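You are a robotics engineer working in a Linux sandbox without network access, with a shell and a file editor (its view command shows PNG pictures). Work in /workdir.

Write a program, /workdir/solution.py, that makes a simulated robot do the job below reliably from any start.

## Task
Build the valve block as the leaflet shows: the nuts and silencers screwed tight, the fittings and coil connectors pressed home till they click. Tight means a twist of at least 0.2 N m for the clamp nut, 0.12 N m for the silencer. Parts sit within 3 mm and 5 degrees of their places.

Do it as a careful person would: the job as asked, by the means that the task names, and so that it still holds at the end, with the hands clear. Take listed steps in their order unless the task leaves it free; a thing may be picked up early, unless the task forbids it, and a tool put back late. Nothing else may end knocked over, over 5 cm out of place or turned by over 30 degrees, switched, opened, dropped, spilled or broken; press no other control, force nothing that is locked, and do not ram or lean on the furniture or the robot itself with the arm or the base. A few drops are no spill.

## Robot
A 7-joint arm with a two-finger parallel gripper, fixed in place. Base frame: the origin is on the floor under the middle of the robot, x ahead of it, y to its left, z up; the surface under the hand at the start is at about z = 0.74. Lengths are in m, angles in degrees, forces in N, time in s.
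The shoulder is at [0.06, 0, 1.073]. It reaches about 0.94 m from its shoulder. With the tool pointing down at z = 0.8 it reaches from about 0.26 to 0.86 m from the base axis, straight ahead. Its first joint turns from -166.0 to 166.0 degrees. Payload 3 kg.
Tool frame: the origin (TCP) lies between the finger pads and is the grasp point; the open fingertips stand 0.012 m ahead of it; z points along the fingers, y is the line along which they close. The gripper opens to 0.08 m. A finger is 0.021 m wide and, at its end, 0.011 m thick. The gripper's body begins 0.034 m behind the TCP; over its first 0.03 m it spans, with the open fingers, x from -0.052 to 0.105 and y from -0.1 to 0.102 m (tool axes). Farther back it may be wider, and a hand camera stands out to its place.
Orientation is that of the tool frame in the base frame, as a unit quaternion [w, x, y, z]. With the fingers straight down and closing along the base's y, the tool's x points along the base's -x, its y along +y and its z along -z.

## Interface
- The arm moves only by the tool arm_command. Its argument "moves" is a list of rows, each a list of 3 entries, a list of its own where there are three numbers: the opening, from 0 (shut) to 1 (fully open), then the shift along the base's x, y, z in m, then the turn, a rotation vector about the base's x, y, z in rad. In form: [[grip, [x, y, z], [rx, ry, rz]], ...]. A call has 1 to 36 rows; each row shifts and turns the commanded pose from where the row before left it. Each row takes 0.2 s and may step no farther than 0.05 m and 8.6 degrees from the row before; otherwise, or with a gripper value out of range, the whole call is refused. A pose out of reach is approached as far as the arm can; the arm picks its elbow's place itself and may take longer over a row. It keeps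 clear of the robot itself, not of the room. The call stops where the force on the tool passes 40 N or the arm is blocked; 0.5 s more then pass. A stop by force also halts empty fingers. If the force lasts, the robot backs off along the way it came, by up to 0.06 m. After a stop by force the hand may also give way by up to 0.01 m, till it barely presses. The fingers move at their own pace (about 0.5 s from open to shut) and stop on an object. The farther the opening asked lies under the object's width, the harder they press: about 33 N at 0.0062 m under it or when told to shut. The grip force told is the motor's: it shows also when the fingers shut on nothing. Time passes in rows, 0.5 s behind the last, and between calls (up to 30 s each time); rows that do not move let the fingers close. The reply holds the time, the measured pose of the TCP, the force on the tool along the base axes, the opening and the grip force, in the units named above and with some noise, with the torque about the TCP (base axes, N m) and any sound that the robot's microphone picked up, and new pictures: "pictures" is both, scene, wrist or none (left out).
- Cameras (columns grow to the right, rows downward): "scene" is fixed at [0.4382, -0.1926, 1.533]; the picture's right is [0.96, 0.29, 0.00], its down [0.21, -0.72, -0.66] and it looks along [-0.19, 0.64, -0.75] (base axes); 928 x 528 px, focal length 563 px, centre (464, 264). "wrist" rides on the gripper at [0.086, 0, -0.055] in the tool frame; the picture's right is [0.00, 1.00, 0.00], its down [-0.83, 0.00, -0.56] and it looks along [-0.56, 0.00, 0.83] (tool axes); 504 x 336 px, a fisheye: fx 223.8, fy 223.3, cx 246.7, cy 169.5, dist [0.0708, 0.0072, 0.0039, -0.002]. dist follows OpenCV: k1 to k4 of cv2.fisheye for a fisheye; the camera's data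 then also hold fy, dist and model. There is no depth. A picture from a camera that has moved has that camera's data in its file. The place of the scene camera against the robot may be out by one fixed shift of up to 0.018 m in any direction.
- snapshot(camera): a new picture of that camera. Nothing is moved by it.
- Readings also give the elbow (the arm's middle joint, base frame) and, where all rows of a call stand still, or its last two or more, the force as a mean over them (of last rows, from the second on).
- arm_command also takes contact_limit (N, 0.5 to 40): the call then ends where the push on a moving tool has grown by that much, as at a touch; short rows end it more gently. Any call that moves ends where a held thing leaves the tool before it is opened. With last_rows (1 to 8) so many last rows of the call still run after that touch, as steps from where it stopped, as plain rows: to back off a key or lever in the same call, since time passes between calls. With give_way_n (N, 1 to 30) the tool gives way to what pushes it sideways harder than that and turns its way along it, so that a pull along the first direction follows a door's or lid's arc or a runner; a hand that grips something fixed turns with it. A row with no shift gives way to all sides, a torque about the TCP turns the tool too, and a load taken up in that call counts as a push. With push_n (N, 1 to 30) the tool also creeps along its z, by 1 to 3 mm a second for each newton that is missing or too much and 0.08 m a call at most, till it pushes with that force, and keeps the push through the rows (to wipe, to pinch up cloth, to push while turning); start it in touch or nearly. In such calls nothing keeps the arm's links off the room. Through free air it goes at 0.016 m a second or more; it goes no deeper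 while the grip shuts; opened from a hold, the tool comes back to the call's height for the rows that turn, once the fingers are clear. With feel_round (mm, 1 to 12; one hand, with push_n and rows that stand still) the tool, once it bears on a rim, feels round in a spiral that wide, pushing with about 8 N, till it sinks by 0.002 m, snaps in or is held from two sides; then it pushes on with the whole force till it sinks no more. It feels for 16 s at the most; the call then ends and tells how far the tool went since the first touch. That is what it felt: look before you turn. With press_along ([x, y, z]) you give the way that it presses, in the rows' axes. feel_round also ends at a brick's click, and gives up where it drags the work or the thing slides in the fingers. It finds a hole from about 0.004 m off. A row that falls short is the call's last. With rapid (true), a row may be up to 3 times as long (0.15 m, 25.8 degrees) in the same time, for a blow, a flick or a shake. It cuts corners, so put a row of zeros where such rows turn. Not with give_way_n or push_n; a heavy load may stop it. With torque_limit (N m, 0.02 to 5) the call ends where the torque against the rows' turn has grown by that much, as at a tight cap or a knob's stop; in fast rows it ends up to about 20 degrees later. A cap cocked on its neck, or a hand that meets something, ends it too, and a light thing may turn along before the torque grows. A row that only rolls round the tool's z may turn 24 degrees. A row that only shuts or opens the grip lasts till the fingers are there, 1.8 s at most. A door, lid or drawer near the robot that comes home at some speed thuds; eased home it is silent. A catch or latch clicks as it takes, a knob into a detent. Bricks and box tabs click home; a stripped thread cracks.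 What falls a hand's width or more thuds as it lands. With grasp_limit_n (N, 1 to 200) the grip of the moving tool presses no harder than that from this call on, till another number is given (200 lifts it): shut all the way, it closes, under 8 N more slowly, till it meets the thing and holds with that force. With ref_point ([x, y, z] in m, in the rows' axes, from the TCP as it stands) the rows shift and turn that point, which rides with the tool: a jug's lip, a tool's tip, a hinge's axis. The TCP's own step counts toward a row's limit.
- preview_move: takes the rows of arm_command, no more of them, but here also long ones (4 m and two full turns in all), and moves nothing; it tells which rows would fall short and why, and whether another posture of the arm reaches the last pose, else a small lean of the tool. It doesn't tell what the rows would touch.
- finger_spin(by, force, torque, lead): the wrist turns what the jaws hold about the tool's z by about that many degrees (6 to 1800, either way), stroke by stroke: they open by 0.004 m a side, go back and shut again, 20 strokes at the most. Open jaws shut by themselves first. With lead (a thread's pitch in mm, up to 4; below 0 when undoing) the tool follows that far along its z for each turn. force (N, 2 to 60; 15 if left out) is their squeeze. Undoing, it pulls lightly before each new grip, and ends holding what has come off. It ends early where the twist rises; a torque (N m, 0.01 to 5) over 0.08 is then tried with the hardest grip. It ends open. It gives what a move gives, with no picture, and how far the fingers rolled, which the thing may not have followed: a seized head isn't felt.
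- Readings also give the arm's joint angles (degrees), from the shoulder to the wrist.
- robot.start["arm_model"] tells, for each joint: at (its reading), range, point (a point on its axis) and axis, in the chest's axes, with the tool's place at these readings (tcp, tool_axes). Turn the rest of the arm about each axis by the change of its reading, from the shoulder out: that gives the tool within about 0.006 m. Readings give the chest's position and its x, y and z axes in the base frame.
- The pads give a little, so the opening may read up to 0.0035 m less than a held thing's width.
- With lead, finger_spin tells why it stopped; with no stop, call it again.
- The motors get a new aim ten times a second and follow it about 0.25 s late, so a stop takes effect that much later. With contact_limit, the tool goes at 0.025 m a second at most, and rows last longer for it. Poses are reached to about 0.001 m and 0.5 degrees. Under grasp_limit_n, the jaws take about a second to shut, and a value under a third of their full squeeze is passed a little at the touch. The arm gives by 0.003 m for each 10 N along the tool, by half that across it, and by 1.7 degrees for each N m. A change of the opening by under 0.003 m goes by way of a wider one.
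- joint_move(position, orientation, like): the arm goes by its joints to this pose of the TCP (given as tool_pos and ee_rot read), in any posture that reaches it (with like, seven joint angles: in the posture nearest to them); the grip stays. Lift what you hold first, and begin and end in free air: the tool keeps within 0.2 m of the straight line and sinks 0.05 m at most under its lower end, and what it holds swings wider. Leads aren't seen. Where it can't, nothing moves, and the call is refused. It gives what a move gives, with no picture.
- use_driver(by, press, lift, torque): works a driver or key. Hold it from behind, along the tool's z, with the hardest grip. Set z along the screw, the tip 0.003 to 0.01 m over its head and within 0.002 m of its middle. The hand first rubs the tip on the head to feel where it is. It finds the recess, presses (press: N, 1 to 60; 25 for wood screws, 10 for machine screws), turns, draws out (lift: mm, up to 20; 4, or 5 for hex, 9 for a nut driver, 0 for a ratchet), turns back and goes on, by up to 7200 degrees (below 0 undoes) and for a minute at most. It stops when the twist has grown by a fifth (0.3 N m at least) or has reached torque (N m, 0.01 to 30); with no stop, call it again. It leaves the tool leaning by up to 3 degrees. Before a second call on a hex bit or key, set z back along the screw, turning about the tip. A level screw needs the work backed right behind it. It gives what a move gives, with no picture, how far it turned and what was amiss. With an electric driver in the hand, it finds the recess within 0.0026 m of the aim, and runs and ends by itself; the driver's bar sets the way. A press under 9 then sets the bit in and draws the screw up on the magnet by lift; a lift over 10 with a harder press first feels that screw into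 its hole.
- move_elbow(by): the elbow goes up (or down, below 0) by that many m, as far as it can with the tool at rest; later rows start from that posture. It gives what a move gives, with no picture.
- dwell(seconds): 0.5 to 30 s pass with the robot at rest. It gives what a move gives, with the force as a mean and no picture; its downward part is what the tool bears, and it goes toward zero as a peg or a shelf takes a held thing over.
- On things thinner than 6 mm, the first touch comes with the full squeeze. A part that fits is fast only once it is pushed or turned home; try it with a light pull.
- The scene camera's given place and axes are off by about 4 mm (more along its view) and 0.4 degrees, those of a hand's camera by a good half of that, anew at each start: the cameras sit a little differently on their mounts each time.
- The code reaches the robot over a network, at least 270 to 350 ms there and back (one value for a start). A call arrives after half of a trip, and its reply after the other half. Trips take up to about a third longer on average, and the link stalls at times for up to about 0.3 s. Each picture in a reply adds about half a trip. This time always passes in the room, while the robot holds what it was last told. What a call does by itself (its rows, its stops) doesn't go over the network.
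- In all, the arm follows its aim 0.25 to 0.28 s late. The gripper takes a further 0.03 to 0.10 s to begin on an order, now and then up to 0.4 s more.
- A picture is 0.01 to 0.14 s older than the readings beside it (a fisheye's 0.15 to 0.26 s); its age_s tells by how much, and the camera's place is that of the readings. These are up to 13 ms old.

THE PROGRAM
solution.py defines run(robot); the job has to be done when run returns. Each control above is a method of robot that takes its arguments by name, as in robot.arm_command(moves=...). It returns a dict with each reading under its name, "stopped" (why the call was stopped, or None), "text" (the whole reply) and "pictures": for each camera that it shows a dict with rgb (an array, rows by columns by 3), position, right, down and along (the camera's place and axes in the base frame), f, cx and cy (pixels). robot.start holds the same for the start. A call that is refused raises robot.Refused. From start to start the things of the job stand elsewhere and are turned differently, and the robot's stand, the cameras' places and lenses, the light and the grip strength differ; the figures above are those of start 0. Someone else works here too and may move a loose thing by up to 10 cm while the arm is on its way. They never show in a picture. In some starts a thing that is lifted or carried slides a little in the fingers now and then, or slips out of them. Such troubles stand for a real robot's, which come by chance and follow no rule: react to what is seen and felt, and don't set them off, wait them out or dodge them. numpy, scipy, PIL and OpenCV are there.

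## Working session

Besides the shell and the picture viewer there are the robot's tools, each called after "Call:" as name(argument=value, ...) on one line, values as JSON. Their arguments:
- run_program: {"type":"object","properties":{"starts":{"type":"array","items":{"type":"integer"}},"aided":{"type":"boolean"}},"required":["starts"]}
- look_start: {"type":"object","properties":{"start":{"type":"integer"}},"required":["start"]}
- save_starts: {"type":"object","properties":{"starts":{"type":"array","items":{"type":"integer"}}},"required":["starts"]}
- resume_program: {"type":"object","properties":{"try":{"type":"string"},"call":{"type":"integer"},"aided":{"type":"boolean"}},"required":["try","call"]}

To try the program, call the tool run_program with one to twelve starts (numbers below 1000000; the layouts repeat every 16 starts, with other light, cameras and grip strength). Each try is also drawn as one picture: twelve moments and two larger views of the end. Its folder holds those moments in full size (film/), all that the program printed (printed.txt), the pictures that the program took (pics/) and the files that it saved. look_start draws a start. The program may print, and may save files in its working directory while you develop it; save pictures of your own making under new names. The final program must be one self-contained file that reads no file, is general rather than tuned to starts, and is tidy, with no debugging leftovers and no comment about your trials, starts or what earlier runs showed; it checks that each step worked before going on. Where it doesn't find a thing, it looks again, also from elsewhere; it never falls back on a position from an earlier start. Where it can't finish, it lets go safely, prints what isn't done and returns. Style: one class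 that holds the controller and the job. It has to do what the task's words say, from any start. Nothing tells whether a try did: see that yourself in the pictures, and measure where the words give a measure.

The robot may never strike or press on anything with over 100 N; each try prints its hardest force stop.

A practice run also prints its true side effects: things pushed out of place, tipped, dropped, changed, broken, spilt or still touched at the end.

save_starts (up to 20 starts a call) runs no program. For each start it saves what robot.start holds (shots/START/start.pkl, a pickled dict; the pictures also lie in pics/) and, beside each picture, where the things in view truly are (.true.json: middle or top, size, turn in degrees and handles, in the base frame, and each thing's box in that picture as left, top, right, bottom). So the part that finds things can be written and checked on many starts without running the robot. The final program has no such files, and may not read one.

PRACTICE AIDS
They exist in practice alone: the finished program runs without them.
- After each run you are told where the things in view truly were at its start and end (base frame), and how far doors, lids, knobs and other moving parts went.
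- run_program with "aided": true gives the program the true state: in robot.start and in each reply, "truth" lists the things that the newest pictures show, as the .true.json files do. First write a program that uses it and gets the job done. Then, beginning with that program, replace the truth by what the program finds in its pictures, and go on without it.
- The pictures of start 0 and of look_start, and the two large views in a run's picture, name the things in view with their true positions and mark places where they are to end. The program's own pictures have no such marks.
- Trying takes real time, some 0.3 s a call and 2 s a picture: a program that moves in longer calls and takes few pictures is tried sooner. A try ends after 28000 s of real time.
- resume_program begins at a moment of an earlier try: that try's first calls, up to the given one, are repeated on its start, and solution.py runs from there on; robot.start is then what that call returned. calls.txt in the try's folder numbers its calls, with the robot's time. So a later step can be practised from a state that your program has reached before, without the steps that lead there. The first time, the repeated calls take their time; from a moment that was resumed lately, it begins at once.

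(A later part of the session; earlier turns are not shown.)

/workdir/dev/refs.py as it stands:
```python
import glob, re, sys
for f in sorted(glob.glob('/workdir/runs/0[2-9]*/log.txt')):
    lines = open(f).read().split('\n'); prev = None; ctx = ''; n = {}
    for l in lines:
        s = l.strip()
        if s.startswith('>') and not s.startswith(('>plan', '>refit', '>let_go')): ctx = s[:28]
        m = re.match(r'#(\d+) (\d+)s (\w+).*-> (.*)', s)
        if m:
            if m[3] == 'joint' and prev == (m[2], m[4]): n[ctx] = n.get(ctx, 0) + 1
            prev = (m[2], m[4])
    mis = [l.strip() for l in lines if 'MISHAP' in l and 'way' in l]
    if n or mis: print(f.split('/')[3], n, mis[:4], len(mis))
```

Call:
run_program(starts=[313,329,345,361])

```text
start 313: the program ran to its end; ended at 1242 s after 614 calls; force stops 0; side effects: none; picture: runs/035_start313/film.png
truly, at the start (base frame, m): solenoid valve middle [0.5, 0.583, 0.763], turned 177.0 degrees; solenoid valve middle [0.542, 0.384, 0.763], turned -114.0 degrees; blanking block middle [0.572, 0.521, 0.753], turned 41.0 degrees; solenoid valve middle [0.283, 0.471, 0.763], turned 129.0 degrees; clamp bar middle [0.456, 0.276, 0.757], turned -91.0 degrees; clamp nut middle [0.551, 0.081, 0.748], turned -152.0 degrees; clamp nut middle [0.508, 0.16, 0.748], turned 161.0 degrees; silencer middle [0.5, -0.014, 0.763], turned 34.0 degrees; silencer middle [0.632, -0.028, 0.763], turned -116.0 degrees; push-in fitting middle [0.546, 0.228, 0.756], turned 67.0 degrees; push-in fitting middle [0.234, 0.097, 0.756], turned 4.0 degrees; push-in fitting middle [0.529, 0.337, 0.756], turned -32.0 degrees; coil connector middle [0.375, 0.562, 0.753], turned -92.0 degrees; coil connector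 middle [0.511, 0.271, 0.753], turned -17.0 degrees; coil connector middle [0.351, 0.487, 0.753], turned -33.0 degrees; valve manifold middle [0.34, 0.265, 0.78], turned -90.0 degrees
truly, at the end (base frame, m): solenoid valve middle [0.355, 0.317, 0.794], turned -90.0 degrees; solenoid valve middle [0.355, 0.281, 0.794], turned -89.0 degrees; blanking block middle [0.355, 0.245, 0.784], turned 90.0 degrees; solenoid valve middle [0.356, 0.209, 0.794], turned -90.0 degrees; clamp bar middle [0.35, 0.263, 0.802], turned -90.0 degrees; clamp nut middle [0.349, 0.167, 0.815], turned -121.0 degrees; clamp nut middle [0.349, 0.359, 0.815], turned 156.0 degrees; silencer middle [0.31, 0.385, 0.787], turned 139.0 degrees; silencer middle [0.31, 0.141, 0.787], turned 34.0 degrees; push-in fitting middle [0.305, 0.281, 0.777], turned 146.0 degrees; push-in fitting middle [0.305, 0.209, 0.777], turned 41.0 degrees; push-in fitting middle [0.305, 0.317, 0.777], turned -41.0 degrees; coil connector middle [0.372, 0.281, 0.825], turned -90.0 degrees; coil connector middle [0.372, 0.317, 0.825], turned 0.0 degrees; coil connector middle [0.373, 0.209, 0.825], turned -180.0 degrees; valve manifold middle [0.339, 0.263, 0.78], turned -90.0 degrees
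The valve block is built.
twists [0.26, 0.24, 0.4, 0.43] real 1707
t 1242 calls 614 cpu 256

start 329: the program ran to its end; ended at 1290 s after 634 calls; force stops 0; side effects: none; picture: runs/035_start329/film.png
truly, at the start (base frame, m): solenoid valve middle [0.5, 0.583, 0.763], turned 177.0 degrees; solenoid valve middle [0.542, 0.384, 0.763], turned -114.0 degrees; blanking block middle [0.572, 0.521, 0.753], turned 41.0 degrees; solenoid valve middle [0.283, 0.471, 0.763], turned 129.0 degrees; clamp bar middle [0.456, 0.276, 0.757], turned -91.0 degrees; clamp nut middle [0.551, 0.081, 0.748], turned -152.0 degrees; clamp nut middle [0.508, 0.16, 0.748], turned 161.0 degrees; silencer middle [0.5, -0.014, 0.763], turned 34.0 degrees; silencer middle [0.632, -0.028, 0.763], turned -116.0 degrees; push-in fitting middle [0.546, 0.228, 0.756], turned 67.0 degrees; push-in fitting middle [0.234, 0.097, 0.756], turned 4.0 degrees; push-in fitting middle [0.529, 0.337, 0.756], turned -32.0 degrees; coil connector middle [0.375, 0.562, 0.753], turned -92.0 degrees; coil connector middle [0.511, 0.271, 0.753], turned -17.0 degrees; coil connector middle [0.351, 0.487, 0.753], turned -33.0 degrees; parts holder middle [0.365, 0.02, 0.748], turned -90.0 degrees
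truly, at the end (base frame, m): solenoid valve middle [0.356, 0.319, 0.794], turned -90.0 degrees; solenoid valve middle [0.356, 0.283, 0.794], turned -90.0 degrees; blanking block middle [0.356, 0.246, 0.784], turned 90.0 degrees; solenoid valve middle [0.356, 0.21, 0.794], turned -90.0 degrees; clamp bar middle [0.349, 0.264, 0.802], turned 90.0 degrees; clamp nut middle [0.349, 0.168, 0.815], turned -117.0 degrees; clamp nut middle [0.35, 0.36, 0.815], turned 148.0 degrees; silencer middle [0.311, 0.386, 0.787], turned 129.0 degrees; silencer middle [0.31, 0.142, 0.787], turned 30.0 degrees; push-in fitting middle [0.305, 0.282, 0.777], turned 19.0 degrees; push-in fitting middle [0.305, 0.21, 0.777], turned 74.0 degrees; push-in fitting middle [0.305, 0.318, 0.777], turned -34.0 degrees; coil connector middle [0.373, 0.283, 0.825], turned -91.0 degrees; coil connector middle [0.373, 0.319, 0.825], turned 0.0 degrees; coil connector middle [0.373, 0.21, 0.825], turned 180.0 degrees; valve manifold middle [0.339, 0.264, 0.78], turned -90.0 degrees
The valve block is built.
twists [0.24, 0.26, 0.48, 0.54] real 1708
t 1290 calls 634 cpu 243

start 345: the program ran to its end; ended at 1424 s after 674 calls; force stops 0; side effects: none; picture: runs/035_start345/film.png
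truly, at the start (base frame, m): solenoid valve middle [0.5, 0.583, 0.763], turned 177.0 degrees; solenoid valve middle [0.542, 0.384, 0.763], turned -114.0 degrees; blanking block middle [0.572, 0.521, 0.753], turned 41.0 degrees; solenoid valve middle [0.283, 0.471, 0.763], turned 129.0 degrees; clamp bar middle [0.456, 0.276, 0.757], turned -91.0 degrees; clamp nut middle [0.551, 0.081, 0.748], turned -152.0 degrees; clamp nut middle [0.508, 0.16, 0.748], turned 161.0 degrees; silencer middle [0.5, -0.014, 0.763], turned 34.0 degrees; silencer middle [0.632, -0.028, 0.763], turned -116.0 degrees; push-in fitting middle [0.546, 0.228, 0.756], turned 67.0 degrees; push-in fitting middle [0.234, 0.097, 0.756], turned 4.0 degrees; push-in fitting middle [0.529, 0.337, 0.756], turned -32.0 degrees; coil connector middle [0.375, 0.562, 0.753], turned -92.0 degrees; coil connector middle [0.511, 0.271, 0.753], turned -17.0 degrees; coil connector middle [0.351, 0.487, 0.753], turned -33.0 degrees; valve manifold middle [0.34, 0.265, 0.78], turned -90.0 degrees
truly, at the end (base frame, m): solenoid valve middle [0.355, 0.32, 0.794], turned -90.0 degrees; solenoid valve middle [0.355, 0.284, 0.794], turned -90.0 degrees; blanking block middle [0.355, 0.247, 0.784], turned 90.0 degrees; solenoid valve middle [0.355, 0.211, 0.794], turned -90.0 degrees; clamp bar middle [0.349, 0.265, 0.802], turned 90.0 degrees; clamp nut middle [0.349, 0.361, 0.815], turned -98.0 degrees; clamp nut middle [0.349, 0.169, 0.815], turned 177.0 degrees; silencer middle [0.31, 0.387, 0.787], turned 125.0 degrees; silencer middle [0.31, 0.143, 0.787], turned 29.0 degrees; push-in fitting middle [0.305, 0.283, 0.777], turned 153.0 degrees; push-in fitting middle [0.305, 0.211, 0.777], turned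 40.0 degrees; push-in fitting middle [0.305, 0.319, 0.777], turned -28.0 degrees; coil connector middle [0.372, 0.284, 0.825], turned -89.0 degrees; coil connector middle [0.372, 0.32, 0.825], turned 0.0 degrees; coil connector middle [0.372, 0.211, 0.825], turned 180.0 degrees; valve manifold middle [0.339, 0.265, 0.78], turned -90.0 degrees
Setback: the blanking block slipped out of the fingers.
Setback: no clear way for the hand.
The valve block is built.
twists [0.26, 0.23, 0.41, 0.45] real 1875
t 1424 calls 674 cpu 313

start 361: the program ran to its end; ended at 1235 s after 612 calls; force stops 0; side effects: none; picture: runs/035_start361/film.png
truly, at the start (base frame, m): solenoid valve middle [0.5, 0.583, 0.763], turned 177.0 degrees; solenoid valve middle [0.542, 0.384, 0.763], turned -114.0 degrees; blanking block middle [0.572, 0.521, 0.753], turned 41.0 degrees; solenoid valve middle [0.283, 0.471, 0.763], turned 129.0 degrees; clamp bar middle [0.456, 0.276, 0.757], turned -91.0 degrees; clamp nut middle [0.551, 0.081, 0.748], turned -152.0 degrees; clamp nut middle [0.508, 0.16, 0.748], turned 161.0 degrees; silencer middle [0.5, -0.014, 0.763], turned 34.0 degrees; silencer middle [0.632, -0.028, 0.763], turned -116.0 degrees; push-in fitting middle [0.546, 0.228, 0.756], turned 67.0 degrees; push-in fitting middle [0.234, 0.097, 0.756], turned 4.0 degrees; push-in fitting middle [0.529, 0.337, 0.756], turned -32.0 degrees; coil connector middle [0.375, 0.562, 0.753], turned -92.0 degrees; coil connector middle [0.511, 0.271, 0.753], turned -17.0 degrees; coil connector middle [0.351, 0.487, 0.753], turned -33.0 degrees; parts holder middle [0.365, 0.02, 0.748], turned -90.0 degrees
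truly, at the end (base frame, m): solenoid valve middle [0.355, 0.32, 0.794], turned -90.0 degrees; solenoid valve middle [0.354, 0.284, 0.794], turned -90.0 degrees; blanking block middle [0.354, 0.247, 0.784], turned 89.0 degrees; solenoid valve middle [0.353, 0.211, 0.794], turned -91.0 degrees; clamp bar middle [0.348, 0.265, 0.802], turned 90.0 degrees; clamp nut middle [0.347, 0.17, 0.815], turned -143.0 degrees; clamp nut middle [0.349, 0.362, 0.815], turned 147.0 degrees; silencer middle [0.31, 0.388, 0.787], turned 128.0 degrees; silencer middle [0.308, 0.144, 0.787], turned 41.0 degrees; push-in fitting middle [0.304, 0.284, 0.777], turned 160.0 degrees; push-in fitting middle [0.304, 0.212, 0.777], turned 36.0 degrees; push-in fitting middle [0.305, 0.32, 0.777], turned -43.0 degrees; coil connector middle [0.371, 0.284, 0.825], turned -90.0 degrees; coil connector middle [0.372, 0.319, 0.825], turned -1.0 degrees; coil connector middle [0.37, 0.211, 0.825], turned -180.0 degrees; valve manifold middle [0.338, 0.266, 0.78], turned -91.0 degrees
The valve block is built.
twists [0.29, 0.36, 0.54, 0.56] real 1679
t 1235 calls 612 cpu 254
```

```bash
cd /workdir; grep -n -B22 -A12 'no clear way' runs/035_start345/log.txt | cut -c1-190; python3 dev/refs.py | grep 035
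```

```text
646-    nut [104.9 167.4 0.1] lean 0^ yaw -134.7 [508 161 748]
647-    nut [184.4 209.5 0.1] lean 0^ yaw 81.4 [550 81 748]
648-    silencer [-121.3 -29.4 24.0] lean 0^ yaw 0.0 [310 386 787]
649-    silencer [121.3 -29.4 24.0] lean 0^ yaw 0.0 [311 144 787]
650-    connector [-5.7 171.2 0.1] lean 0^ yaw -17.7 [511 271 753]
651-    connector [-221.9 11.7 0.1] lean 0^ yaw 58.5 [351 487 753]
652-    connector [-297.1 35.8 0.1] lean 0^ yaw 89.6 [375 562 753]
653-    fitting [-54.0 -34.0 22.0] lean 0^ yaw 0.0 [306 319 778]
654-    fitting [-18.0 -34.0 22.0] lean 0^ yaw 0.0 [306 283 778]
655-    fitting [54.0 -34.0 22.0] lean 0^ yaw 0.0 [306 211 778]
656-    blanking block [-96.5 116.1 28.0] lean 90^ yaw -149.7 [444 356 768]
657-<survey   cpu 12.3
658->choose
659- >plan red valve [-206.4 -56.2 0.1] lean 0^ yaw -140.8
660- <plan plan red valve cost 3.8 seats True w21/37 at [-195.5 -69.6 40.6] lean 0v yaw 39.2 cpu 0.8
661- >plan blue valve [-318.5 160.6 0.1] lean 0^ yaw -93.6
662- <plan plan blue valve cost inf seats False cpu 3.4
663- >plan blanking block [-96.5 116.1 28.0] lean 90^ yaw -149.7
664- <plan plan blanking block cost inf seats False cpu 0.6
665-<choose plan red valve cost 3.8 seats True w21/37 at [-195.5 -69.6 40.6] lean 0v yaw 39.2 cpu 4.8
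666->move plan red valve cost 3.8 seats True w21/37 at [-195.5 -69.6 40.6] lean 0v yaw 39.2
667- >inspect red valve [-206.4 -56.2 0.1] lean 0^ yaw -140.8  36.900
668:  MISHAP no clear way for the hand
669- <inspect  red valve [-206.4 -56.2 0.1] lean 0^ yaw -140.8 cpu 0.5
670-<move  plan red valve cost 3.8 seats True w21/37 at [-195.5 -69.6 40.6] lean 0v yaw 39.2 cpu 0.5
671-#308 665s arm_c 4x [0.0 0.0 20.0] r0 g7  -> [175.3 11.8 235.6] lean 0v yaw 89.0 F[-0.3 -0.7 1.7] Tz0.02 w6.0 g0  
672-#309 666s arm_c 1x [0.0 0.0 0.0] r0 g7  -> [175.6 12.0 234.9] lean 0v yaw 89.0 F[-0.6 0.3 -0.2] Tz-0.02 w6.0 g0  mean force: [-0.08, 0.11, 0.1]
673-#310 667s arm_c 1x [-3.1 19.8 0.0] r0 g7  -> [156.6 10.2 236.0] lean 0v yaw 89.0 F[-0.6 0.2 -0.8] Tz0.02 w6.0 g0  
674-#311 669s joint   -> [6.4 2.5 235.5] lean 0v yaw 74.5 F[0.0 0.8 -0.3] Tz-0.03 w6.0 g0  
675-#312 671s arm_c 2x [0.0 0.0 -20.0] r0 g7  -> [7.0 3.6 215.5] lean 0v yaw 74.5 F[0.6 1.1 -0.1] Tz-0.03 w6.0 g0  
676-#313 look
677-#314 673s joint   -> [-132.5 -11.9 214.9] lean 0v yaw 74.9 F[-0.7 -0.3 0.2] Tz-0.03 w6.0 g0  
678-#315 look
679-#316 676s joint   -> [-139.1 125.9 215.2] lean 0v yaw -254.3 F[-0.6 0.2 1.0] Tz-0.04 w6.0 g0  
680-#317 look
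035_start345 {} ['MISHAP no clear way for the hand'] 1
```

View /workdir/runs/035_start313/film.png

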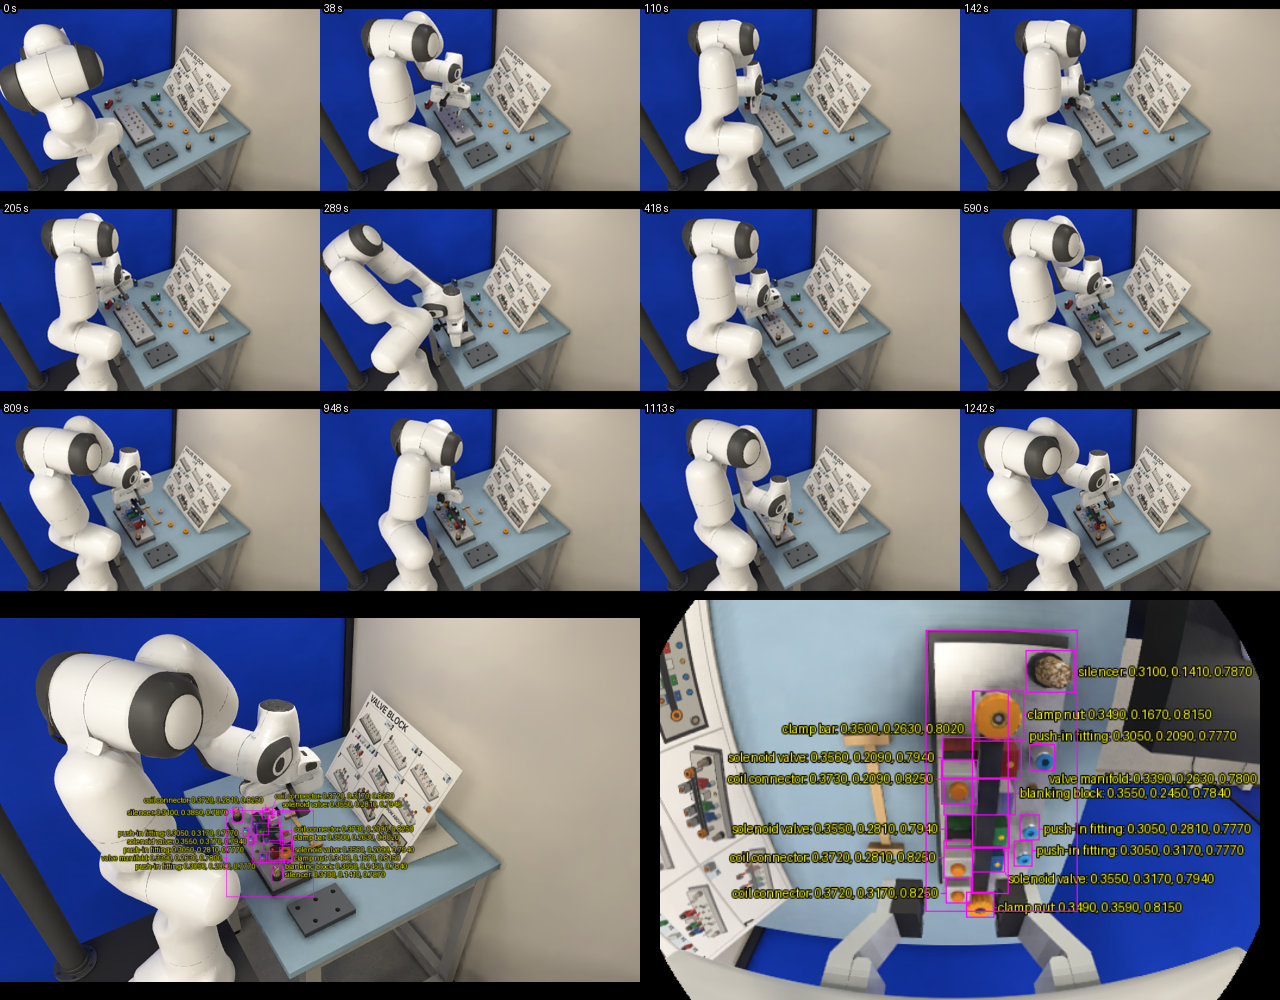

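```bash
cd /workdir/dev; export OMP_NUM_THREADS=1; sed -n 1,60p view.py; grep -n '#30[0-7] ' ../runs/035_start345/log.txt | cut -c1-150
```

```text
import sys,pickle,json; sys.path.insert(0,'/workdir/dev')
from final import *
import final, os
_p='/tmp/shapes.pkl'
if os.path.exists(_p) and os.path.getmtime(_p)>os.path.getmtime('/workdir/src/b_models.py'): SH=pickle.load(open(_p,'rb'))
else: SH=make_shapes(); pickle.dump(SH,open(_p,'wb'))
final.make_shapes=lambda:SH
def looks(run):
    out={}
    with open(f'/workdir/runs/{run}/looks.pkl','rb') as f:
        while True:
            try: s=pickle.load(f); out[s['count']]=s
            except EOFError: return out
def picture(run,k):
    d=f'/workdir/runs/{run}/pics/'; f=sorted((x for x in os.listdir(d) if x.endswith('wrist.json')),key=lambda x:int(x.split('_')[0]))[k+1]
    p=json.load(open(d+f)); p['rgb']=cv2.imread(d+f[:-4]+'png')[...,::-1]; return p
class Replay(ValveBlockJob):
    def __init__(s,run):
        s.run,s.looks=run,looks(run)
        super().__init__(Record(Refused=KeyError,start=pickle.load(open(f'/workdir/runs/{run}/start.pkl','rb')),snapshot=lambda camera:{'pictures':{'wrist':picture(run,list(s.looks).index(s.n))}}))
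    tool=property(lambda s:s.st['tool'] if hasattr(s,'st') else tool_pose(s.now))
    def at(s,n):
        s.n=n; st=s.st=s.looks[n]; s.mount,s.aim,s.step,s.grasp=st['mount'],st['aim'],st['step'],st['grasp']; s.table=Record(**st['table'])
        s.now=dict(s.now,width=st['width'],**{'joint angles':st['q']}); s.opening=s.width=1000*st['width']
        for k,d in zip(s.seats,st['done']): k.done,k.part=d,None
        for t,(name,P,k) in zip(s.things,st['things']):
            t.pose=P; t.seat=None if k is None else s.seats[k]
            if t.seat: t.seat.part=t
        s.held=None if st['held'] is None else s.things[st['held']]
        return s.look()
    def draw(s,view,things=None,scale=2):
        im=cv2.resize(np.uint8(view.image[...,::-1].clip(0,255)),None,fx=scale,fy=scale,interpolation=cv2.INTER_CUBIC); s.expect([view])
        for t in things or s.things:
            if t.pose is None: continue
            L=inv(view.pose)@t.pose; P=apply(L,t.shape.edges.points); px=project(view,P)
            ok=edges_in_sight(t.shape.solids,t.shape.edges,inv(L)[:3,3])&(length(P)<view.depth.ravel()[pixel_index(view,px)]+2)
            for p in px[ok]: cv2.circle(im,(int((p.real+.5)*scale),int((p.imag+.5)*scale)),0,(255,0,255),-1)
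        cv2.putText(im,f'{s.run} #{s.n}',(60,20),0,.6,(0,255,255),2); return im
def sheet(ims,cols,name='/workdir/pics/s.png'):
    ims=list(ims)
    while len(ims)%cols: ims.append(ims[0]*0)
    cv2.imwrite(name,np.vstack([np.hstack(ims[k:k+cols]) for k in range(0,len(ims),cols)]))
if __name__=='__main__':
    j=Replay(sys.argv[1]); ns=[int(a) for a in sys.argv[2:]]; sc=2 if len(ns)<2 else 1.5
    sheet([j.draw(j.at(max(k for k in j.looks if k<=n)),scale=sc) for n in ns],min(2,len(ns)))
612:#300 635s joint   -> [-149.7 -16.7 215.2] lean 0v yaw 82.7 F[-0.7 -0.8 0.8] Tz-0.04 w6.0 g0  
613:#301 look
614:#302 638s joint   -> [-146.0 139.2 215.7] lean 0v yaw -260.4 F[0.4 0.0 0.1] Tz0.00 w6.0 g0  
615:#303 look
616:#304 642s joint   -> [191.2 125.1 215.5] lean 0v yaw 78.6 F[0.3 0.2 -0.3] Tz0.01 w6.0 g0  
617:#305 look
618:#306 644s joint   -> [173.8 10.7 215.0] lean 0v yaw 88.9 F[-0.1 -0.3 -0.7] Tz-0.02 w6.0 g0  
619:#307 look
```

```bash
cd /workdir; tail -n +81 src/a_geometry.py; cat src/b_models.py src/c_vision0.py src/d_vision1.py
```

```text
    ends = corners[hull.simplices[face[:, None], (side[:, None] + [1, 2]) % 3]]
    bent = (meeting[:, 0] * meeting[:, 1]).sum(1) < 0.9999
    return Record(colour=colour, corners=corners, edges=ends[bent], meeting=meeting[bent],
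                  planes=np.unique(hull.equations.round(5), axis=0).astype(np.float32),
                  triangles=corners[hull.simplices], normals=hull.equations[:, :3])


def box(colour, width, depth, low, high, x=0.0, y=0.0):
    spans = (x - width / 2, x + width / 2), (y - depth / 2, y + depth / 2), (low, high)
    return solid(colour, list(product(*spans)))


def rod(colour, radius, low, high, x=0.0, y=0.0, sides=16, top=None):
    angles = np.arange(sides) * 2 * np.pi / sides
    ring = np.c_[np.cos(angles), np.sin(angles), np.zeros(sides)]
    return solid(colour, np.r_[ring * radius + [x, y, low], ring * (top or radius) + [x, y, high]])


def entry(body, eye, rays):
    """How far from the eye each ray enters a solid; infinite where it misses."""
    slope = np.tensordot(body.planes[:, :3], rays, (1, -1)) + np.float32(1e-12)
    eye = np.reshape(eye, (1,) * (rays.ndim - eye.ndim) + eye.shape)
    reach = -np.moveaxis(eye @ body.planes[:, :3].T + body.planes[:, 3], -1, 0) / slope
    near, far = (reach * (slope < 0)).max(0), (reach + np.float32(1e20) * (slope < 0)).min(0)
    return np.where((0 < near) & (near < far), near, np.inf)


def in_sight(solids, points, eye):
    """Which points no solid hides from the eye."""
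    rays = (points - eye).astype(np.float32)
    distance = length(rays)
    rays, eye = rays / distance[..., None], eye.astype(np.float32)
    return np.all([entry(body, eye, rays) > distance - 0.4 for body in solids], 0)


def edge_points(solids, step):
    """Points along the edges, with their directions, adjoining faces and shares of length."""
    edges = np.concatenate([body.edges for body in solids])
    ways = edges[:, 1] - edges[:, 0]
    counts = np.ceil(length(ways) / step).astype(int)
    index = np.repeat(np.arange(len(edges)), counts)
    along = np.concatenate([(np.arange(count) + 0.5) / count for count in counts])
    return Record(points=edges[index, 0] + along[:, None] * ways[index], ways=unit(ways)[index],
                  meeting=np.concatenate([body.meeting for body in solids])[index],
                  size=(length(ways) / counts)[index])


def edges_in_sight(solids, edges, eye):
    """Which edge points show: sharp edges in front, and the outline of round faces."""
    facing = ((eye - edges.points)[..., None, :] * edges.meeting).sum(-1) > 0
    smooth = (edges.meeting[:, 0] * edges.meeting[:, 1]).sum(1) > 0.8
    shown = np.where(smooth, facing[..., 0] != facing[..., 1], facing.any(-1))
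    return shown & in_sight(solids, edges.points, eye)


def face_points(solids, count):
    """Points strewn over the faces. Small solids tell the most, so they get more than their share."""
    chance = np.random.default_rng(0)
    areas = [length(np.cross(*(body.triangles[:, 1:] - body.triangles[:, :1]).swapaxes(0, 1))) / 2
             for body in solids]
    shares = np.array([area.sum() for area in areas])
    shares = shares * (shares.max() / shares).clip(max=8) ** 0.5
    columns = []
    for body, area, share in zip(solids, areas, shares):
        number = int(np.ceil(count * share / shares.sum()))
        picked = np.searchsorted(area.cumsum(), (np.arange(number) + 0.5) / number * area.sum())
        points = np.einsum('nk,nkd->nd', chance.dirichlet([1, 1, 1], number), body.triangles[picked])
        columns.append((points, body.normals[picked], np.full(number, share / number),
                        np.full(number, SHADE[body.colour])))
    points, normals, size, colour = map(np.concatenate, zip(*columns))
    return Record(points=points, normals=normals, size=size, colour=colour)


# Colours as seen against the table's: log red over green, log blue over green, log brightness.
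# Each is a list of clusters, given by their middle and their spread.
PALE_BLUE = (0.0, 0.01, 0.0), (0.024, 0.06, 0.5)
ALUMINIUM = (0.14, -0.08, 0.15), (0.05, 0.09, 0.45)
COLOURS = {
    'table': [PALE_BLUE],
    'wall': [((-0.6, 0.9, -0.9), (0.4, 0.3, 0.6))],
    'red': [((1.0, -0.08, -0.78), (0.28, 0.13, 0.4))],
    'green': [((-0.6, -0.44, -0.85), (0.2, 0.15, 0.4))],
    'blue': [((-0.37, 0.38, -0.76), (0.13, 0.11, 0.35))],
    'cyan': [((-0.4, 0.22, -0.1), (0.14, 0.07, 0.3))],
    'orange': [((0.55, -0.8, -0.3), (0.1, 0.26, 0.45))],
    'brass': [((0.31, -0.63, -0.4), (0.09, 0.22, 0.6))],
    'bronze': [((0.29, -0.28, -0.24), (0.06, 0.1, 0.4))],
    'wood': [((0.31, -0.37, -0.3), (0.06, 0.1, 0.55))],
    'black': [((0.07, -0.02, -1.1), (0.1, 0.09, 0.3))],
    'dark': [((0.11, -0.05, -0.7), (0.05, 0.07, 0.4))],
    'grey': [((0.11, -0.07, -0.2), (0.045, 0.06, 0.35))],
    'light': [ALUMINIUM],
    'mirror': [PALE_BLUE, ALUMINIUM, ((0.06, 0.25, -0.2), (0.06, 0.18, 0.35))],
    'unknown': [],
}
SHADE = {name: index for index, name in enumerate(COLOURS)}

BLOCK_TOP = 31.2
STATIONS = {'blue valve': -54, 'green valve': -18, 'blanking block': 18, 'red valve': 54}
SILENCER_PORTS = (-121.3, -29.4), (121.3, -29.4)
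FITTING_PORTS = (-54, -34), (-18, -34), (54, -34)
STUDS = (-96, 10), (96, 10)
HOLDER_TOP = 17
HOLDER_HOLES = (-26, -48), (-26, 0), (-26, 48), (26, -30), (26, 30)


def manifold_solids():
    top = BLOCK_TOP
    solids = [box('light', 276, 100, 7.3, top), box('dark', 296, 114, 0, 7.3),
              rod('brass', 6.1, top, top + 0.6, 18, -34, sides=6)]
    solids += [rod('grey', 5, top, top + 0.05, *port) for port in SILENCER_PORTS + FITTING_PORTS]
    for x in STATIONS.values():
        solids += [rod('black', 6.1, top, top + 0.05, x, 2), rod('brass', 4.6, top, top + 7.8, x, 2, top=2.8),
                   rod('black', 4.7, top, top + 0.05, x, 30), rod('brass', 3.2, top, top + 6.2, x, 30, top=2.5)]
    for stud in STUDS:
        solids += [rod('light', 6.4, top, 57.7, *stud, sides=6), rod('light', 2.9, 57.7, 80.2, *stud)]
    return solids


def block_solids(colour):
    return [box(colour, 22, 56, 0, 26.2), rod('black', 5, -0.1, 0, y=-14), rod('black', 3.6, -0.1, 0, y=14)]


def valve_solids(colour):
    return block_solids(colour) + [
        box('black', 20.8, 20.9, 26.2, 39.7, y=17.3), box('light', 10, 10, 39.7, 45.8, y=17.1),
        rod('brass', 2.6, 26.2, 26.3, y=-22, sides=12)]


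@lru_cache
def hand_solids(opening):
    """In the tool's frame: the fingers, the body as it is seen and as it touches things, the camera, the wrist."""
    def taper(*levels):
        return solid('unknown', [(x * half, y, z) for half, inner, outer, z in levels
                                 for x in (-1, 1) for y in (inner, outer)])

    def level(side, half, inner, outer, z):
        return half, side * (opening / 2 + inner), side * (opening / 2 + outer), z

    fingers = [taper(*(level(side, *sizes) for sizes in levels)) for side in (-1, 1) for levels in (
        [(10.5, 0, 11.5, 12), (10.5, 0, 12, -4)],
        [(12, 1, 23.5, -4), (15.5, 8, 27, -33)])]
    bulges = [rod('unknown', 35, -33, -53, -2, y, 12, top=51).corners for y in (-55, 58)]
    body = np.concatenate([*bulges, *(corners - 97 * Z for corners in bulges),
                           taper((32, -99, 101, -33), (32, -104, 104, -150)).corners])
    camera = [(x, y, z) for x, z in ((73, -61), (95, -48), (108, -64), (108, -90), (40, -110), (40, -85))
              for y in (-13, 13)]
    return fingers + [taper((21, -102, 102, -33), (31, -104, 104, -60), (31, -104, 104, -108)),
                      solid('unknown', body), solid('unknown', camera), rod('unknown', 48, -220, -108, sides=8)]


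def sight_lines(count):
    """Directions spread evenly over a sphere."""
    height, angle = 1 - (2 * np.arange(count) + 1) / count, np.arange(count) * np.pi * (3 - 5 ** 0.5)
    return np.c_[np.sqrt(1 - height ** 2)[:, None] * np.c_[np.cos(angle), np.sin(angle)], height]


SIGHTS = sight_lines(200)


def probe(shape, eyes, count):
    """For each eye: points on the faces and edges that it sees, the faces' colours, and the worth of both."""
    faces, edges, eyes = shape.faces, shape.edges, eyes[:, None]
    facing = (unit(eyes - faces.points) * faces.normals).sum(-1).clip(0)
    areas = facing * faces.size * in_sight(shape.solids, faces.points, eyes)
    lengths = edges_in_sight(shape.solids, edges, eyes) * edges.size * (3 + shape.radius / 20)
    lots = (np.arange(count) + 0.5) / count
    spots, lines = (np.array([np.searchsorted(row, lots * row[-1]) for row in weights.cumsum(1)])
                    for weights in (areas, lengths))
    points = np.concatenate([faces.points[spots], edges.points[lines], (edges.points + edges.ways)[lines]], 1)
    return np.float32(points.swapaxes(1, 2)), faces.colour[spots], np.c_[areas.sum(1), lengths.sum(1)]


def make_shape(solids, key, rests=(), step=2.0, doubt=0.42, stress=1, is_round=False, slopes=False):
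    """A thing's model.

    It has a key colour, which may be stressed, ways to rest besides upright, and a rating that is too poor.
    """
    corners = np.concatenate([body.corners for body in solids])
    middle, half = (corners.min(0) + corners.max(0)) / 2, np.ptp(corners, axis=0) / 2
    rests = np.array([np.eye(4)] + [turn(*rest) for rest in rests]) @ shift(*-middle)
    rests[:, 2, 3] -= apply(rests, corners)[..., 2].min(1)
    shape = Record(solids=solids, corners=corners, middle=middle, radius=length(half), rests=rests,
                   marks=middle + np.outer([1, -1], Z * length(half) if is_round else half),
                   faces=face_points(solids, 600), edges=edge_points(solids, step),
                   key=SHADE[key], doubt=doubt, is_round=is_round, slopes=slopes)
    shape.faces.size[shape.faces.colour == shape.key] *= stress
    eyes = np.split(middle + SIGHTS * (150 + shape.radius), 20)
    shape.probes = [np.concatenate(column) for column in zip(*(probe(shape, some, 40) for some in eyes))]
    return shape


def make_shapes():
    """All things on the table, in the order in which they are looked for."""
    block_rests = (Y, 90), (Y, -90), (X, 90), (X, -90)
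    round_rests = (Y, 90), (Y, 180)
    sheet = solid('light', list(product((-210, 210), (-2, 2), (0, 328))) @ turn(X, 36)[:3, :3])
    bar = [box('dark', 215.7, 15.9, 0, 9.7)] + [rod('black', 3.5, -0.1, 9.8, x) for x, _ in STUDS]
    rest = [box('wood', 9.5, 44, 0, 12, -70), box('wood', 9.5, 44, 0, 12, 70), box('wood', 130, 11.5, 0, 4)]
    holder = [box('dark', 92, 136, 0, HOLDER_TOP)]
    holder += [rod('black', 5.3, HOLDER_TOP, HOLDER_TOP + 0.05, *hole) for hole in HOLDER_HOLES]
    silencer = [rod('brass', 3.5, 0, 9), rod('black', 12.2, 9, 24.3), rod('bronze', 10.1, 24.3, 46.5, top=8.1)]
    nut = [rod('orange', 13.5, 0, 16, top=12.9), rod('brass', 5.2, 16, 16.1), rod('black', 3.3, -0.1, 16.2)]
    connector = [box('grey', 21.5, 21.5, 0, 21.4), rod('orange', 5.7, 21.4, 26), box('black', 12, 12, -0.1, 0)]
    fitting = [rod('mirror', 3.6, 0, 10.5), rod('mirror', 6.8, 10.5, 26.5), rod('light', 6.8, 26.5, 29.3, top=5.5),
               rod('cyan', 7, 29.3, 31.9), rod('blue', 2.9, 31.9, 32)]
    return {
        'leaflet': make_shape([sheet], 'light', step=5),
        'manifold': make_shape(manifold_solids(), 'light', step=4, doubt=0.55),
        'holder': make_shape(holder, 'dark', step=4, doubt=0.6),
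        'clamp bar': make_shape(bar, 'dark', [(X, 90)], doubt=0.6, slopes=True),
        'rest': make_shape(rest, 'wood', doubt=0.35),
        **{f'{colour} valve': make_shape(valve_solids(colour), colour, [*block_rests, (X, 157)])
           for colour in ('red', 'green', 'blue')},
        'nut': make_shape(nut, 'orange', round_rests, is_round=True),
        'silencer': make_shape(silencer, 'bronze', [*round_rests, (Y, 100)], is_round=True),
        'connector': make_shape(connector, 'grey', round_rests),
        'fitting': make_shape(fitting, 'cyan', round_rests, doubt=0.29, stress=5, is_round=True),
        'blanking block': make_shape(block_solids('mirror'), 'mirror', [*block_rests, (Y, 180)]),
    }


# Cameras

def project(view, points):
    """Pixels, as column + 1j * row, of points given in the camera's frame."""
    right, below, ahead = np.moveaxis(points, -1, 0)
    if view.lens is None:
        scale = 1 / np.maximum(ahead, 1)
    else:
        radius = np.sqrt(right * right + below * below) + 1e-6
        angle = np.minimum(np.arctan2(radius, ahead), 1.6)
        scale = angle * np.polyval(view.lens, angle * angle) / radius
    return right * scale * view.focal[0] + view.centre[0] + 1j * (below * scale * view.focal[1] + view.centre[1])


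@lru_cache
def pixel_rays(size, focal, centre, lens):
    """Direction of every pixel in the camera's frame."""
    flat = (np.stack(np.indices(size)[::-1], -1) - centre) / focal
    radius = length(flat) + 1e-9
    angle = np.arctan(radius) if lens is None else radius
    for _ in range(0 if lens is None else 8):
        angle = radius / np.polyval(lens, angle ** 2)
    return np.dstack([flat * (np.sin(angle) / radius)[..., None], np.cos(angle)]).astype(np.float32)


def make_view(picture, mount=np.eye(4)):
    """A picture with its camera, whose given place is corrected by the mount."""
    axes = np.transpose([picture['right'], picture['down'], picture['along']])
    given = shift(*np.multiply(picture['position'], 1000) - TABLE_HEIGHT * Z)
    given[:3, :3] = Rotation.from_matrix(axes).as_matrix()
    lens = (*picture['dist'][::-1], 1.0) if 'dist' in picture else None
    focal, centre = (picture['f'], picture.get('fy', picture['f'])), (picture['cx'] - 0.5, picture['cy'] - 0.5)
    image = cv2.GaussianBlur(picture['rgb'].astype(np.float32), (0, 0), 0.6)
    rays = pixel_rays(image.shape[:2], focal, centre, lens)
    rim = cv2.dilate(np.uint8((picture['rgb'].max(2) < 3) & (rays[..., 2] < 0.6)), np.ones((9, 9))) > 0
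    rim[:3] = rim[-3:] = rim[:, :3] = rim[:, -3:] = True
    return Record(image=image, given=given, pose=given @ mount, rays=rays, rim=rim, masks=[],
                  lens=lens and np.float32(lens), focal=focal, centre=centre)


def pixel_index(view, pixels):
    """Flat index of the nearest pixels; outside the picture, that of its rim."""
    height, width = view.image.shape[:2]
    rows, columns = (pixels.imag + 0.5).astype(np.int32), (pixels.real + 0.5).astype(np.int32)
    return rows.clip(0, height - 1) * width + columns.clip(0, width - 1)


def paint(view, solids, pose):
    """Adds solids to what the view is expected to show."""
    local = inv(view.pose) @ pose
    eye, axes = inv(local)[:3, 3].astype(np.float32), local[:3, :3].astype(np.float32)
    for body in solids:
        along = np.linspace(body.edges[:, 0], body.edges[:, 1], 7).reshape(-1, 3)
        points = apply(local, along)
        if points[:, 2].max() > 0:
            pixels = project(view, points)
            window = tuple(slice(max(int(line.min()) - 3, 0), max(int(line.max()) + 4, 0))
                           for line in (pixels.imag, pixels.real))
            depth = entry(body, eye, view.rays[window] @ axes)
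            nearer = depth < view.depth[window]
            view.depth[window][nearer] = depth[nearer]
            view.expected[window][nearer] = SHADE[body.colour]


def expect(view, scenery):
    """Works out the depth and colour of each pixel from the view's masks and some pairs of solids and pose."""
    view.depth = np.where(view.rim, 0, 1e4).astype(np.float32)
    view.expected = np.full(view.rim.shape, SHADE['unknown'], np.uint8)
    for solids, pose in view.masks + scenery:
        paint(view, solids, pose)


# Finding things

def find_edges(view, pixels, normals, span):
    """Offset along each normal to the clearest edge nearby, and how clear that is."""
    offsets = np.arange(-span - 1, span + 1.01, 0.25)
    path = pixels[:, None] + offsets * normals[:, None]
    profile = cv2.remap(view.image, np.float32(path.real), np.float32(path.imag), cv2.INTER_CUBIC)
    slope, offsets = length(profile[:, 4:] - profile[:, :-4]), offsets[3:-3]
    before, here, after = slope[:, :-2], slope[:, 1:-1], slope[:, 2:]
    peaks = np.sqrt(here) * (here >= before) * (here > after) * np.exp(-0.5 * (offsets / span) ** 2)
    best = np.arange(len(pixels)), peaks.argmax(1)
    fine = 0.125 * (before - after)[best] / np.minimum((before + after - 2 * here)[best], -1e-6)
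    return offsets[best[1]] + fine.clip(-0.25, 0.25), (here[best] / 12).clip(0, 1) * (peaks[best] > 1)


def align(shape, pose, views, spread, axes=np.eye(4), spans=(3, 2, 1.5, 1.5), mount=(1e-3,) * 6):
    """Fits a shape's edges to those in the views.

    The spread tells how far the pose may shift and turn along the given axes, the mount the same
    for the camera on the hand. Returns the pose, the camera's correction and the share that fits.
    """
    pivot = axes.copy()
    pivot[:3, 3] = apply(pose, shape.middle)
    stiffness = np.diag((0.7 / np.maximum(np.r_[spread, mount], 1e-3)) ** 2)
    state, share = np.zeros(12), 0.0
    for span in spans:
        states = state + np.r_[np.zeros((1, 12)), 0.02 * np.eye(12)]
        poses = pivot @ motion(states[:, :6]) @ inv(pivot) @ pose
        slopes, misses, weights = [np.zeros((0, 12))], [[]], [[]]
        for view in views:
            local = inv(view.pose @ motion(states[:, 6:])) @ poses
            points = apply(local[0], shape.edges.points)
            shown = length(points) < view.depth.ravel()[pixel_index(view, project(view, points))] - 0.5
            shown &= edges_in_sight(shape.solids, shape.edges, inv(local[0])[:3, 3])
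            if shown.any():
                pixels = project(view, apply(local, shape.edges.points[shown]))
                ahead = project(view, apply(local[0], (shape.edges.points + shape.edges.ways)[shown]))
                normals = 1j * np.exp(1j * np.angle(ahead - pixels[0]))
                offsets, clearness = find_edges(view, pixels[0], normals, span)
                slopes.append(((pixels[1:] - pixels[0]) / normals).real.T / 0.02)
                misses.append(offsets)
                weights.append([clearness * shape.edges.size[shown], shape.edges.size[shown]])
        if len(slopes) == 1:
            break
        slopes, misses = np.concatenate(slopes), np.concatenate(misses)
        weights, sizes = np.concatenate(weights[1:], 1)
        step = np.zeros(12)
        for _ in range(8):
            trust = weights / (1 + ((misses - slopes @ step) / (0.25 * span)) ** 2) / 2
            step = np.linalg.solve(slopes.T @ (slopes * trust[:, None]) + stiffness,
                                   slopes.T @ (trust * misses) - stiffness @ state)
        state = state + step
        share = weights[abs(misses - slopes @ step) < 0.6].sum() / sizes.sum()
    return pivot @ motion(state[:6]) @ inv(pivot) @ pose, motion(state[6:]), share
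```

```bash
cd /workdir; cat src/e_vision2.py
```

```text
def tones(image):
    logs = np.log(image)
    return np.stack([logs[..., 0] - logs[..., 1], logs[..., 2] - logs[..., 1], logs.mean(-1)], -1)


def pale_blue(view):
    """Pixels that are pale blue beside the greys of the room."""
    red, blue, bright = np.moveaxis(tones(cv2.GaussianBlur(view.image, (0, 0), 1.5) + 10), -1, 0)
    pale = (blue - red < 0.7) & (bright > np.percentile(bright, 90) - 1.1)
    return (pale & (abs(red - np.percentile(red[pale], 75) + 0.17) < 0.08)
            & (abs(blue - np.percentile(blue[pale], 25) - 0.2) < 0.13))


def table_plane(view):
    """Where each pixel's ray meets the height of the table top; far away for rays that do not."""
    rays, eye = view.rays @ view.pose[:3, :3].T, view.pose[:3, 3]
    return (eye - rays * (eye[2] / np.minimum(rays[..., 2:], -0.01)))[..., :2]


def find_table(views, masks, shoulder):
    """The table top and the walls at it, given its pixels. Its frame stands on the edge nearest the robot."""
    flats, points = [table_plane(view) for view in views], []
    for flat, mask in zip(flats, masks):
        mask = cv2.morphologyEx(np.uint8(mask & (length(flat) < 1500)), cv2.MORPH_OPEN, np.ones((5, 5)))
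        count, labels, patches, _ = cv2.connectedComponentsWithStats(cv2.dilate(mask, np.ones((15, 15))))
        if count > 1:
            points.append(flat[(labels == 1 + patches[1:, cv2.CC_STAT_AREA].argmax()) & (mask > 0)])
    if not points:
        raise RuntimeError('the table is not in sight')
    points = np.concatenate(points)
    middle, _, angle = cv2.minAreaRect(np.float32(points))
    frame = max(turn(Z, angle + np.arange(0, 360, 90)), key=lambda axes: axes[:2, 1] @ (middle - shoulder[:2]))
    low, high = np.percentile(points @ frame[:2, :2], (0.02, 99.98), axis=0)
    pose, (width, depth) = frame @ shift((low[0] + high[0]) / 2, low[1]), high - low

    red, blue, _ = np.concatenate([tones(view.image + 10).reshape(-1, 3) for view in views]).T
    across, along = ((np.concatenate(flats).reshape(-1, 2) - pose[:2, 3]) @ pose[:2, :2]).T
    walls = [box('unknown', width + 400, 200, 0, 900, y=depth + OVERHANG + 100)]
    for side in -1, 1:
        strip = (abs(side * across - width / 2 - 100) < 70) & (abs(along - depth / 2) < depth / 2)
        if (blue - red > 0.8)[strip].sum() > 0.15 * strip.sum():
            walls.append(box('unknown', 200, 3 * depth, 0, 900, side * (width / 2 + OVERHANG + 100)))
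    return Record(pose=pose, width=width, depth=depth, walls=walls,
                  solids=[box('table', width, depth, -20, -3, y=depth / 2)])


def read_colours(view, table):
    """Rates each pixel for each colour, given pixels most of which show the table."""
    pixels = view.image[table if table.sum() > 500 else ~view.rim]
    redness = tones(pixels + 10)[:, 0]
    reference = np.median(pixels[abs(redness - np.percentile(redness, 30)) < 0.04], 0)
    relative = view.image / reference + 0.08
    seen = tones(relative).reshape(-1, 3).T.copy()
    view.fit = np.zeros((len(COLOURS), seen.shape[1]), np.float16)
    for index, clusters in enumerate(COLOURS.values()):
        for middle, spread in np.float32(clusters):
            distance = (((seen - middle[:, None]) / spread[:, None]) ** 2).sum(0)
            view.fit[index] = np.maximum(view.fit[index], 1 / (1 + (distance / 5) ** 2))
    surroundings = tones(cv2.medianBlur(np.uint8(view.image), 45) / reference + 0.08).reshape(-1, 3).T
    distance = (((seen - surroundings) / [[0.08], [0.1], [0.4]]) ** 2).sum(0)
    view.fit[SHADE['unknown']] = 0.7 / (1 + (distance / 5) ** 2)
    across, along = (cv2.Sobel(np.log(relative), -1, *order, scale=1 / 8) for order in ((1, 0), (0, 1)))
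    xx, yy, xy = (cv2.GaussianBlur((one * other).sum(-1), (0, 0), 0.7).ravel()
                  for one, other in ((across, across), (along, along), (across, along)))
    view.grain = ((yy - xx - 2j * xy) / (xx + yy + 0.03 ** 2)).astype(np.complex64)


def score(shape, poses, views, fine=True):
    """Rates poses by colours and edges: how much they explain, what share of the most, and that most."""
    total, possible = np.zeros((2, len(poses)))
    for view in views:
        local = (inv(view.pose) @ poses).astype(np.float32)
        middle = apply(local, shape.middle)
        rows = np.flatnonzero(middle[:, 2] + shape.radius > 0.4 * length(middle))
        if not len(rows):
            continue
        local, middle = local[rows, :3], middle[rows]
        towards = -(middle[:, None] @ local[..., :3])[:, 0]
        sight = (towards @ SIGHTS.T).argmax(1)
        points, colours, worth = (probe(shape, shape.middle + towards, 300) if fine
                                  else (column[sight] for column in shape.probes))
        points, count = local[..., :3] @ points + local[..., 3:], colours.shape[1]
        pixels = project(view, points.swapaxes(1, 2)).reshape(-1, 3, count)
        index = pixel_index(view, pixels[:, :2])
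        distance = np.sqrt((points[..., :2 * count] ** 2).sum(1)).reshape(-1, 2, count)
        weights = (distance < view.depth.take(index) - 0.5) / count
        weights *= (worth * (200 / length(middle)).clip(max=1.5)[:, None])[..., None]
        spots, ways = index[:, 0], pixels[:, 2] - pixels[:, 1]
        gains = view.fit[colours, spots] - view.fit[view.expected.take(spots), spots]
        agreement = (view.grain.take(index[:, 1]) * ways.conj() / (ways + 1e-6)).real
        total[rows] += (weights[:, 0] * gains + weights[:, 1] * agreement).sum(1)
        possible[rows] += weights.sum((1, 2))
    quality = total / (possible + 100)
    return Record(merit=total * abs(quality), quality=quality, seen=possible / shape.probes[2].sum(1).mean())


def guesses(shape, views, table, count, chance):
    """Resting poses that put the shape's key colour on pixels which show it and are not yet explained."""
    keyed = shape.faces.points[shape.faces.colour == shape.key]
    air = box('unknown', table.width, table.depth, 0, 45, y=table.depth / 2)
    found = [np.zeros((0, 4, 4))]
    for view in views:
        gain = view.fit[shape.key] - np.take_along_axis(view.fit, view.expected.reshape(1, -1), 0)[0]
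        pixels, eye = np.flatnonzero(gain > 0.4), view.pose[:3, 3]
        rays = view.rays.reshape(-1, 3)[pixels] @ view.pose[:3, :3].T
        floors = (eye[2] + rays[:, 2] * view.depth.ravel()[pixels]).clip(0)
        over_table = entry(air, apply(inv(table.pose), eye), rays @ table.pose[:3, :3]) < np.inf
        usable = np.flatnonzero(over_table & (rays[:, 2] < -0.3) & (floors < BLOCK_TOP + 1))
        if len(usable):
            number = count // len(views)
            picked = chance.choice(usable, number)
            poses = turn(Z, chance.uniform(0, 360, number)) @ chance.choice(shape.rests, number)
            poses[:, 2, 3] += floors[picked] * (chance.random(number) < 0.5)
            points = (poses @ shift(*chance.choice(keyed, number).T))[:, :3, 3]
            poses[:, :3, 3] += eye + rays[picked] * ((points[:, 2] - eye[2]) / rays[picked, 2])[:, None] - points
            found.append(poses)
    return np.concatenate(found)


def level_axes(poses):
    """Level frames headed along the first axis of each pose that lies flat."""
    flat = np.where(abs(poses[..., 2:3, 0]) < 0.7, poses[..., :2, 0], poses[..., :2, 2])
    return turn(Z, np.degrees(np.arctan2(flat[..., 1], flat[..., 0])))


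def evolve(shape, poses, views, spread, chance, axes=None, rounds=5, keep=3, brood=30):
    """Improves poses by random steps that shrink; returns the best distinct ones, best first."""
    merits = score(shape, poses, views, fine=False).merit
    for age in range(rounds + 1):
        order = np.argsort(-merits)
        marks = apply(poses[order], shape.marks)
        alive, free = [], np.ones(len(order), bool)
        while free.any() and len(alive) < max(keep * 0.75 ** age, min(keep, 5)):
            alive.append(free.argmax())
            free &= length(marks - marks[alive[-1]]).max(1) > min(0.6 * shape.radius, 15) * 0.85 ** age
        poses, merits = poses[order[alive]], merits[order[alive]]
        if age < rounds:
            parents = np.repeat(poses, brood, 0)
            pivots = level_axes(parents) if axes is None else np.tile(axes, (len(parents), 1, 1))
            pivots[:, :3, 3] = apply(parents, shape.middle)
            steps = chance.laplace(size=(len(parents), 6)) * (chance.random((len(parents), 6)) < 0.65)
            young = pivots @ motion(steps * spread * 0.72 ** age) @ inv(pivots) @ parents
            poses = np.concatenate([poses, young])
            merits = np.concatenate([merits, score(shape, young, views, fine=False).merit])
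    return poses


def slides(shape, reach):
    """Spread for a thing that lies flat; the clamp bar may also slope along its length."""
    swing = np.degrees(reach / shape.radius)
    return np.array([2 * reach, reach, reach, 0, swing, swing] if shape.slopes else [reach, reach, 0, 0, 0, swing])


def settle(shape, poses, views, spread, chance, axes=None, **effort):
    """The best pose near the given ones, fitted to the edges, with its rating."""
    poses = evolve(shape, poses, views, spread, chance, axes, **effort)[:2]
    spans = (2, 1.5) if shape.radius < 60 else (6, 3, 2, 1.5)
    poses = np.array([align(shape, pose, views, spread, level_axes(pose) if axes is None else axes, spans)[0]
                      for pose in poses])
    rating = score(shape, poses, views)
    best = rating.merit.argmax()
    return Record(pose=poses[best], **{name: values[best] for name, values in vars(rating).items()})


def untwisted(shape, pose, like):
    """A round thing's pose, turned about its own axis to agree with another."""
    change = inv(like) @ pose
    twist = np.degrees(np.arctan2(change[1, 0] - change[0, 1], change[0, 0] + change[1, 1]))
    return pose @ turn(Z, -twist) if shape.is_round else pose


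def stands(pose):
    """Whether a part is upright on the table."""
    return pose[2, 2] > 0.9999 and abs(pose[2, 3]) < 0.5


def identify(shape, near, views, chance):
    """Decides how a thing lies at a place: in one of its resting poses, or else propped up on something."""
    middle, floor = apply(near, shape.middle), max(apply(near, shape.corners)[:, 2].min(), 0)
    headings = shift(middle[0], middle[1]) @ level_axes(near) @ turn(Z, np.arange(0, 360, 180 if shape.slopes else 30))
    spread = slides(shape, 3 + shape.radius / 50)
    found = [settle(shape, shift(z=height) @ headings @ rest, views, spread, chance, keep=5)
             for rest in shape.rests for height in ({0, floor} if floor > 3 else {0})]
    found[0].merit *= 1.04
    best = max(found, key=lambda match: match.merit)
    if len(shape.rests) > 1:
        spread = np.r_[2, 2, 3, np.degrees([3 / shape.radius] * 3)]
        propped = settle(shape, np.array([match.pose for match in found]), views, spread, chance, brood=60)
        if propped.merit > 1.12 * best.merit and apply(propped.pose, shape.corners)[:, 2].min() > -2.5:
            return propped
    return best


def clear_of(scenery, shape, poses):
    """Those of the poses that do not put the shape's middle in or against a known thing."""
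    for solids, pose in scenery:
        middles = apply(inv(pose), apply(poses, shape.middle))
        gaps = [(middles @ body.planes[:, :3].T + body.planes[:, 3]).max(1) for body in solids]
        poses = poses[np.min(gaps, 0) > 3.5]
    return poses


def search(shape, views, table, scenery, chance):
    """The likeliest places of a thing among what the views show and the scenery does not explain."""
    poses, matches = clear_of(scenery, shape, guesses(shape, views, table, 2500, chance)), []
    if len(poses):
        poses = evolve(shape, poses, views, slides(shape, 1.5 + shape.radius / 12), chance, None, 7, 50, 10)
    while len(poses := clear_of(scenery, shape, poses)) and len(matches) < 3:
        best = poses[score(shape, poses, views).merit.argmax()]
        matches.append(identify(shape, best, views, chance))
        if matches[-1].quality > shape.doubt + 0.1:
            break
        scenery = scenery + [(shape.solids, best)]
    return matches
```

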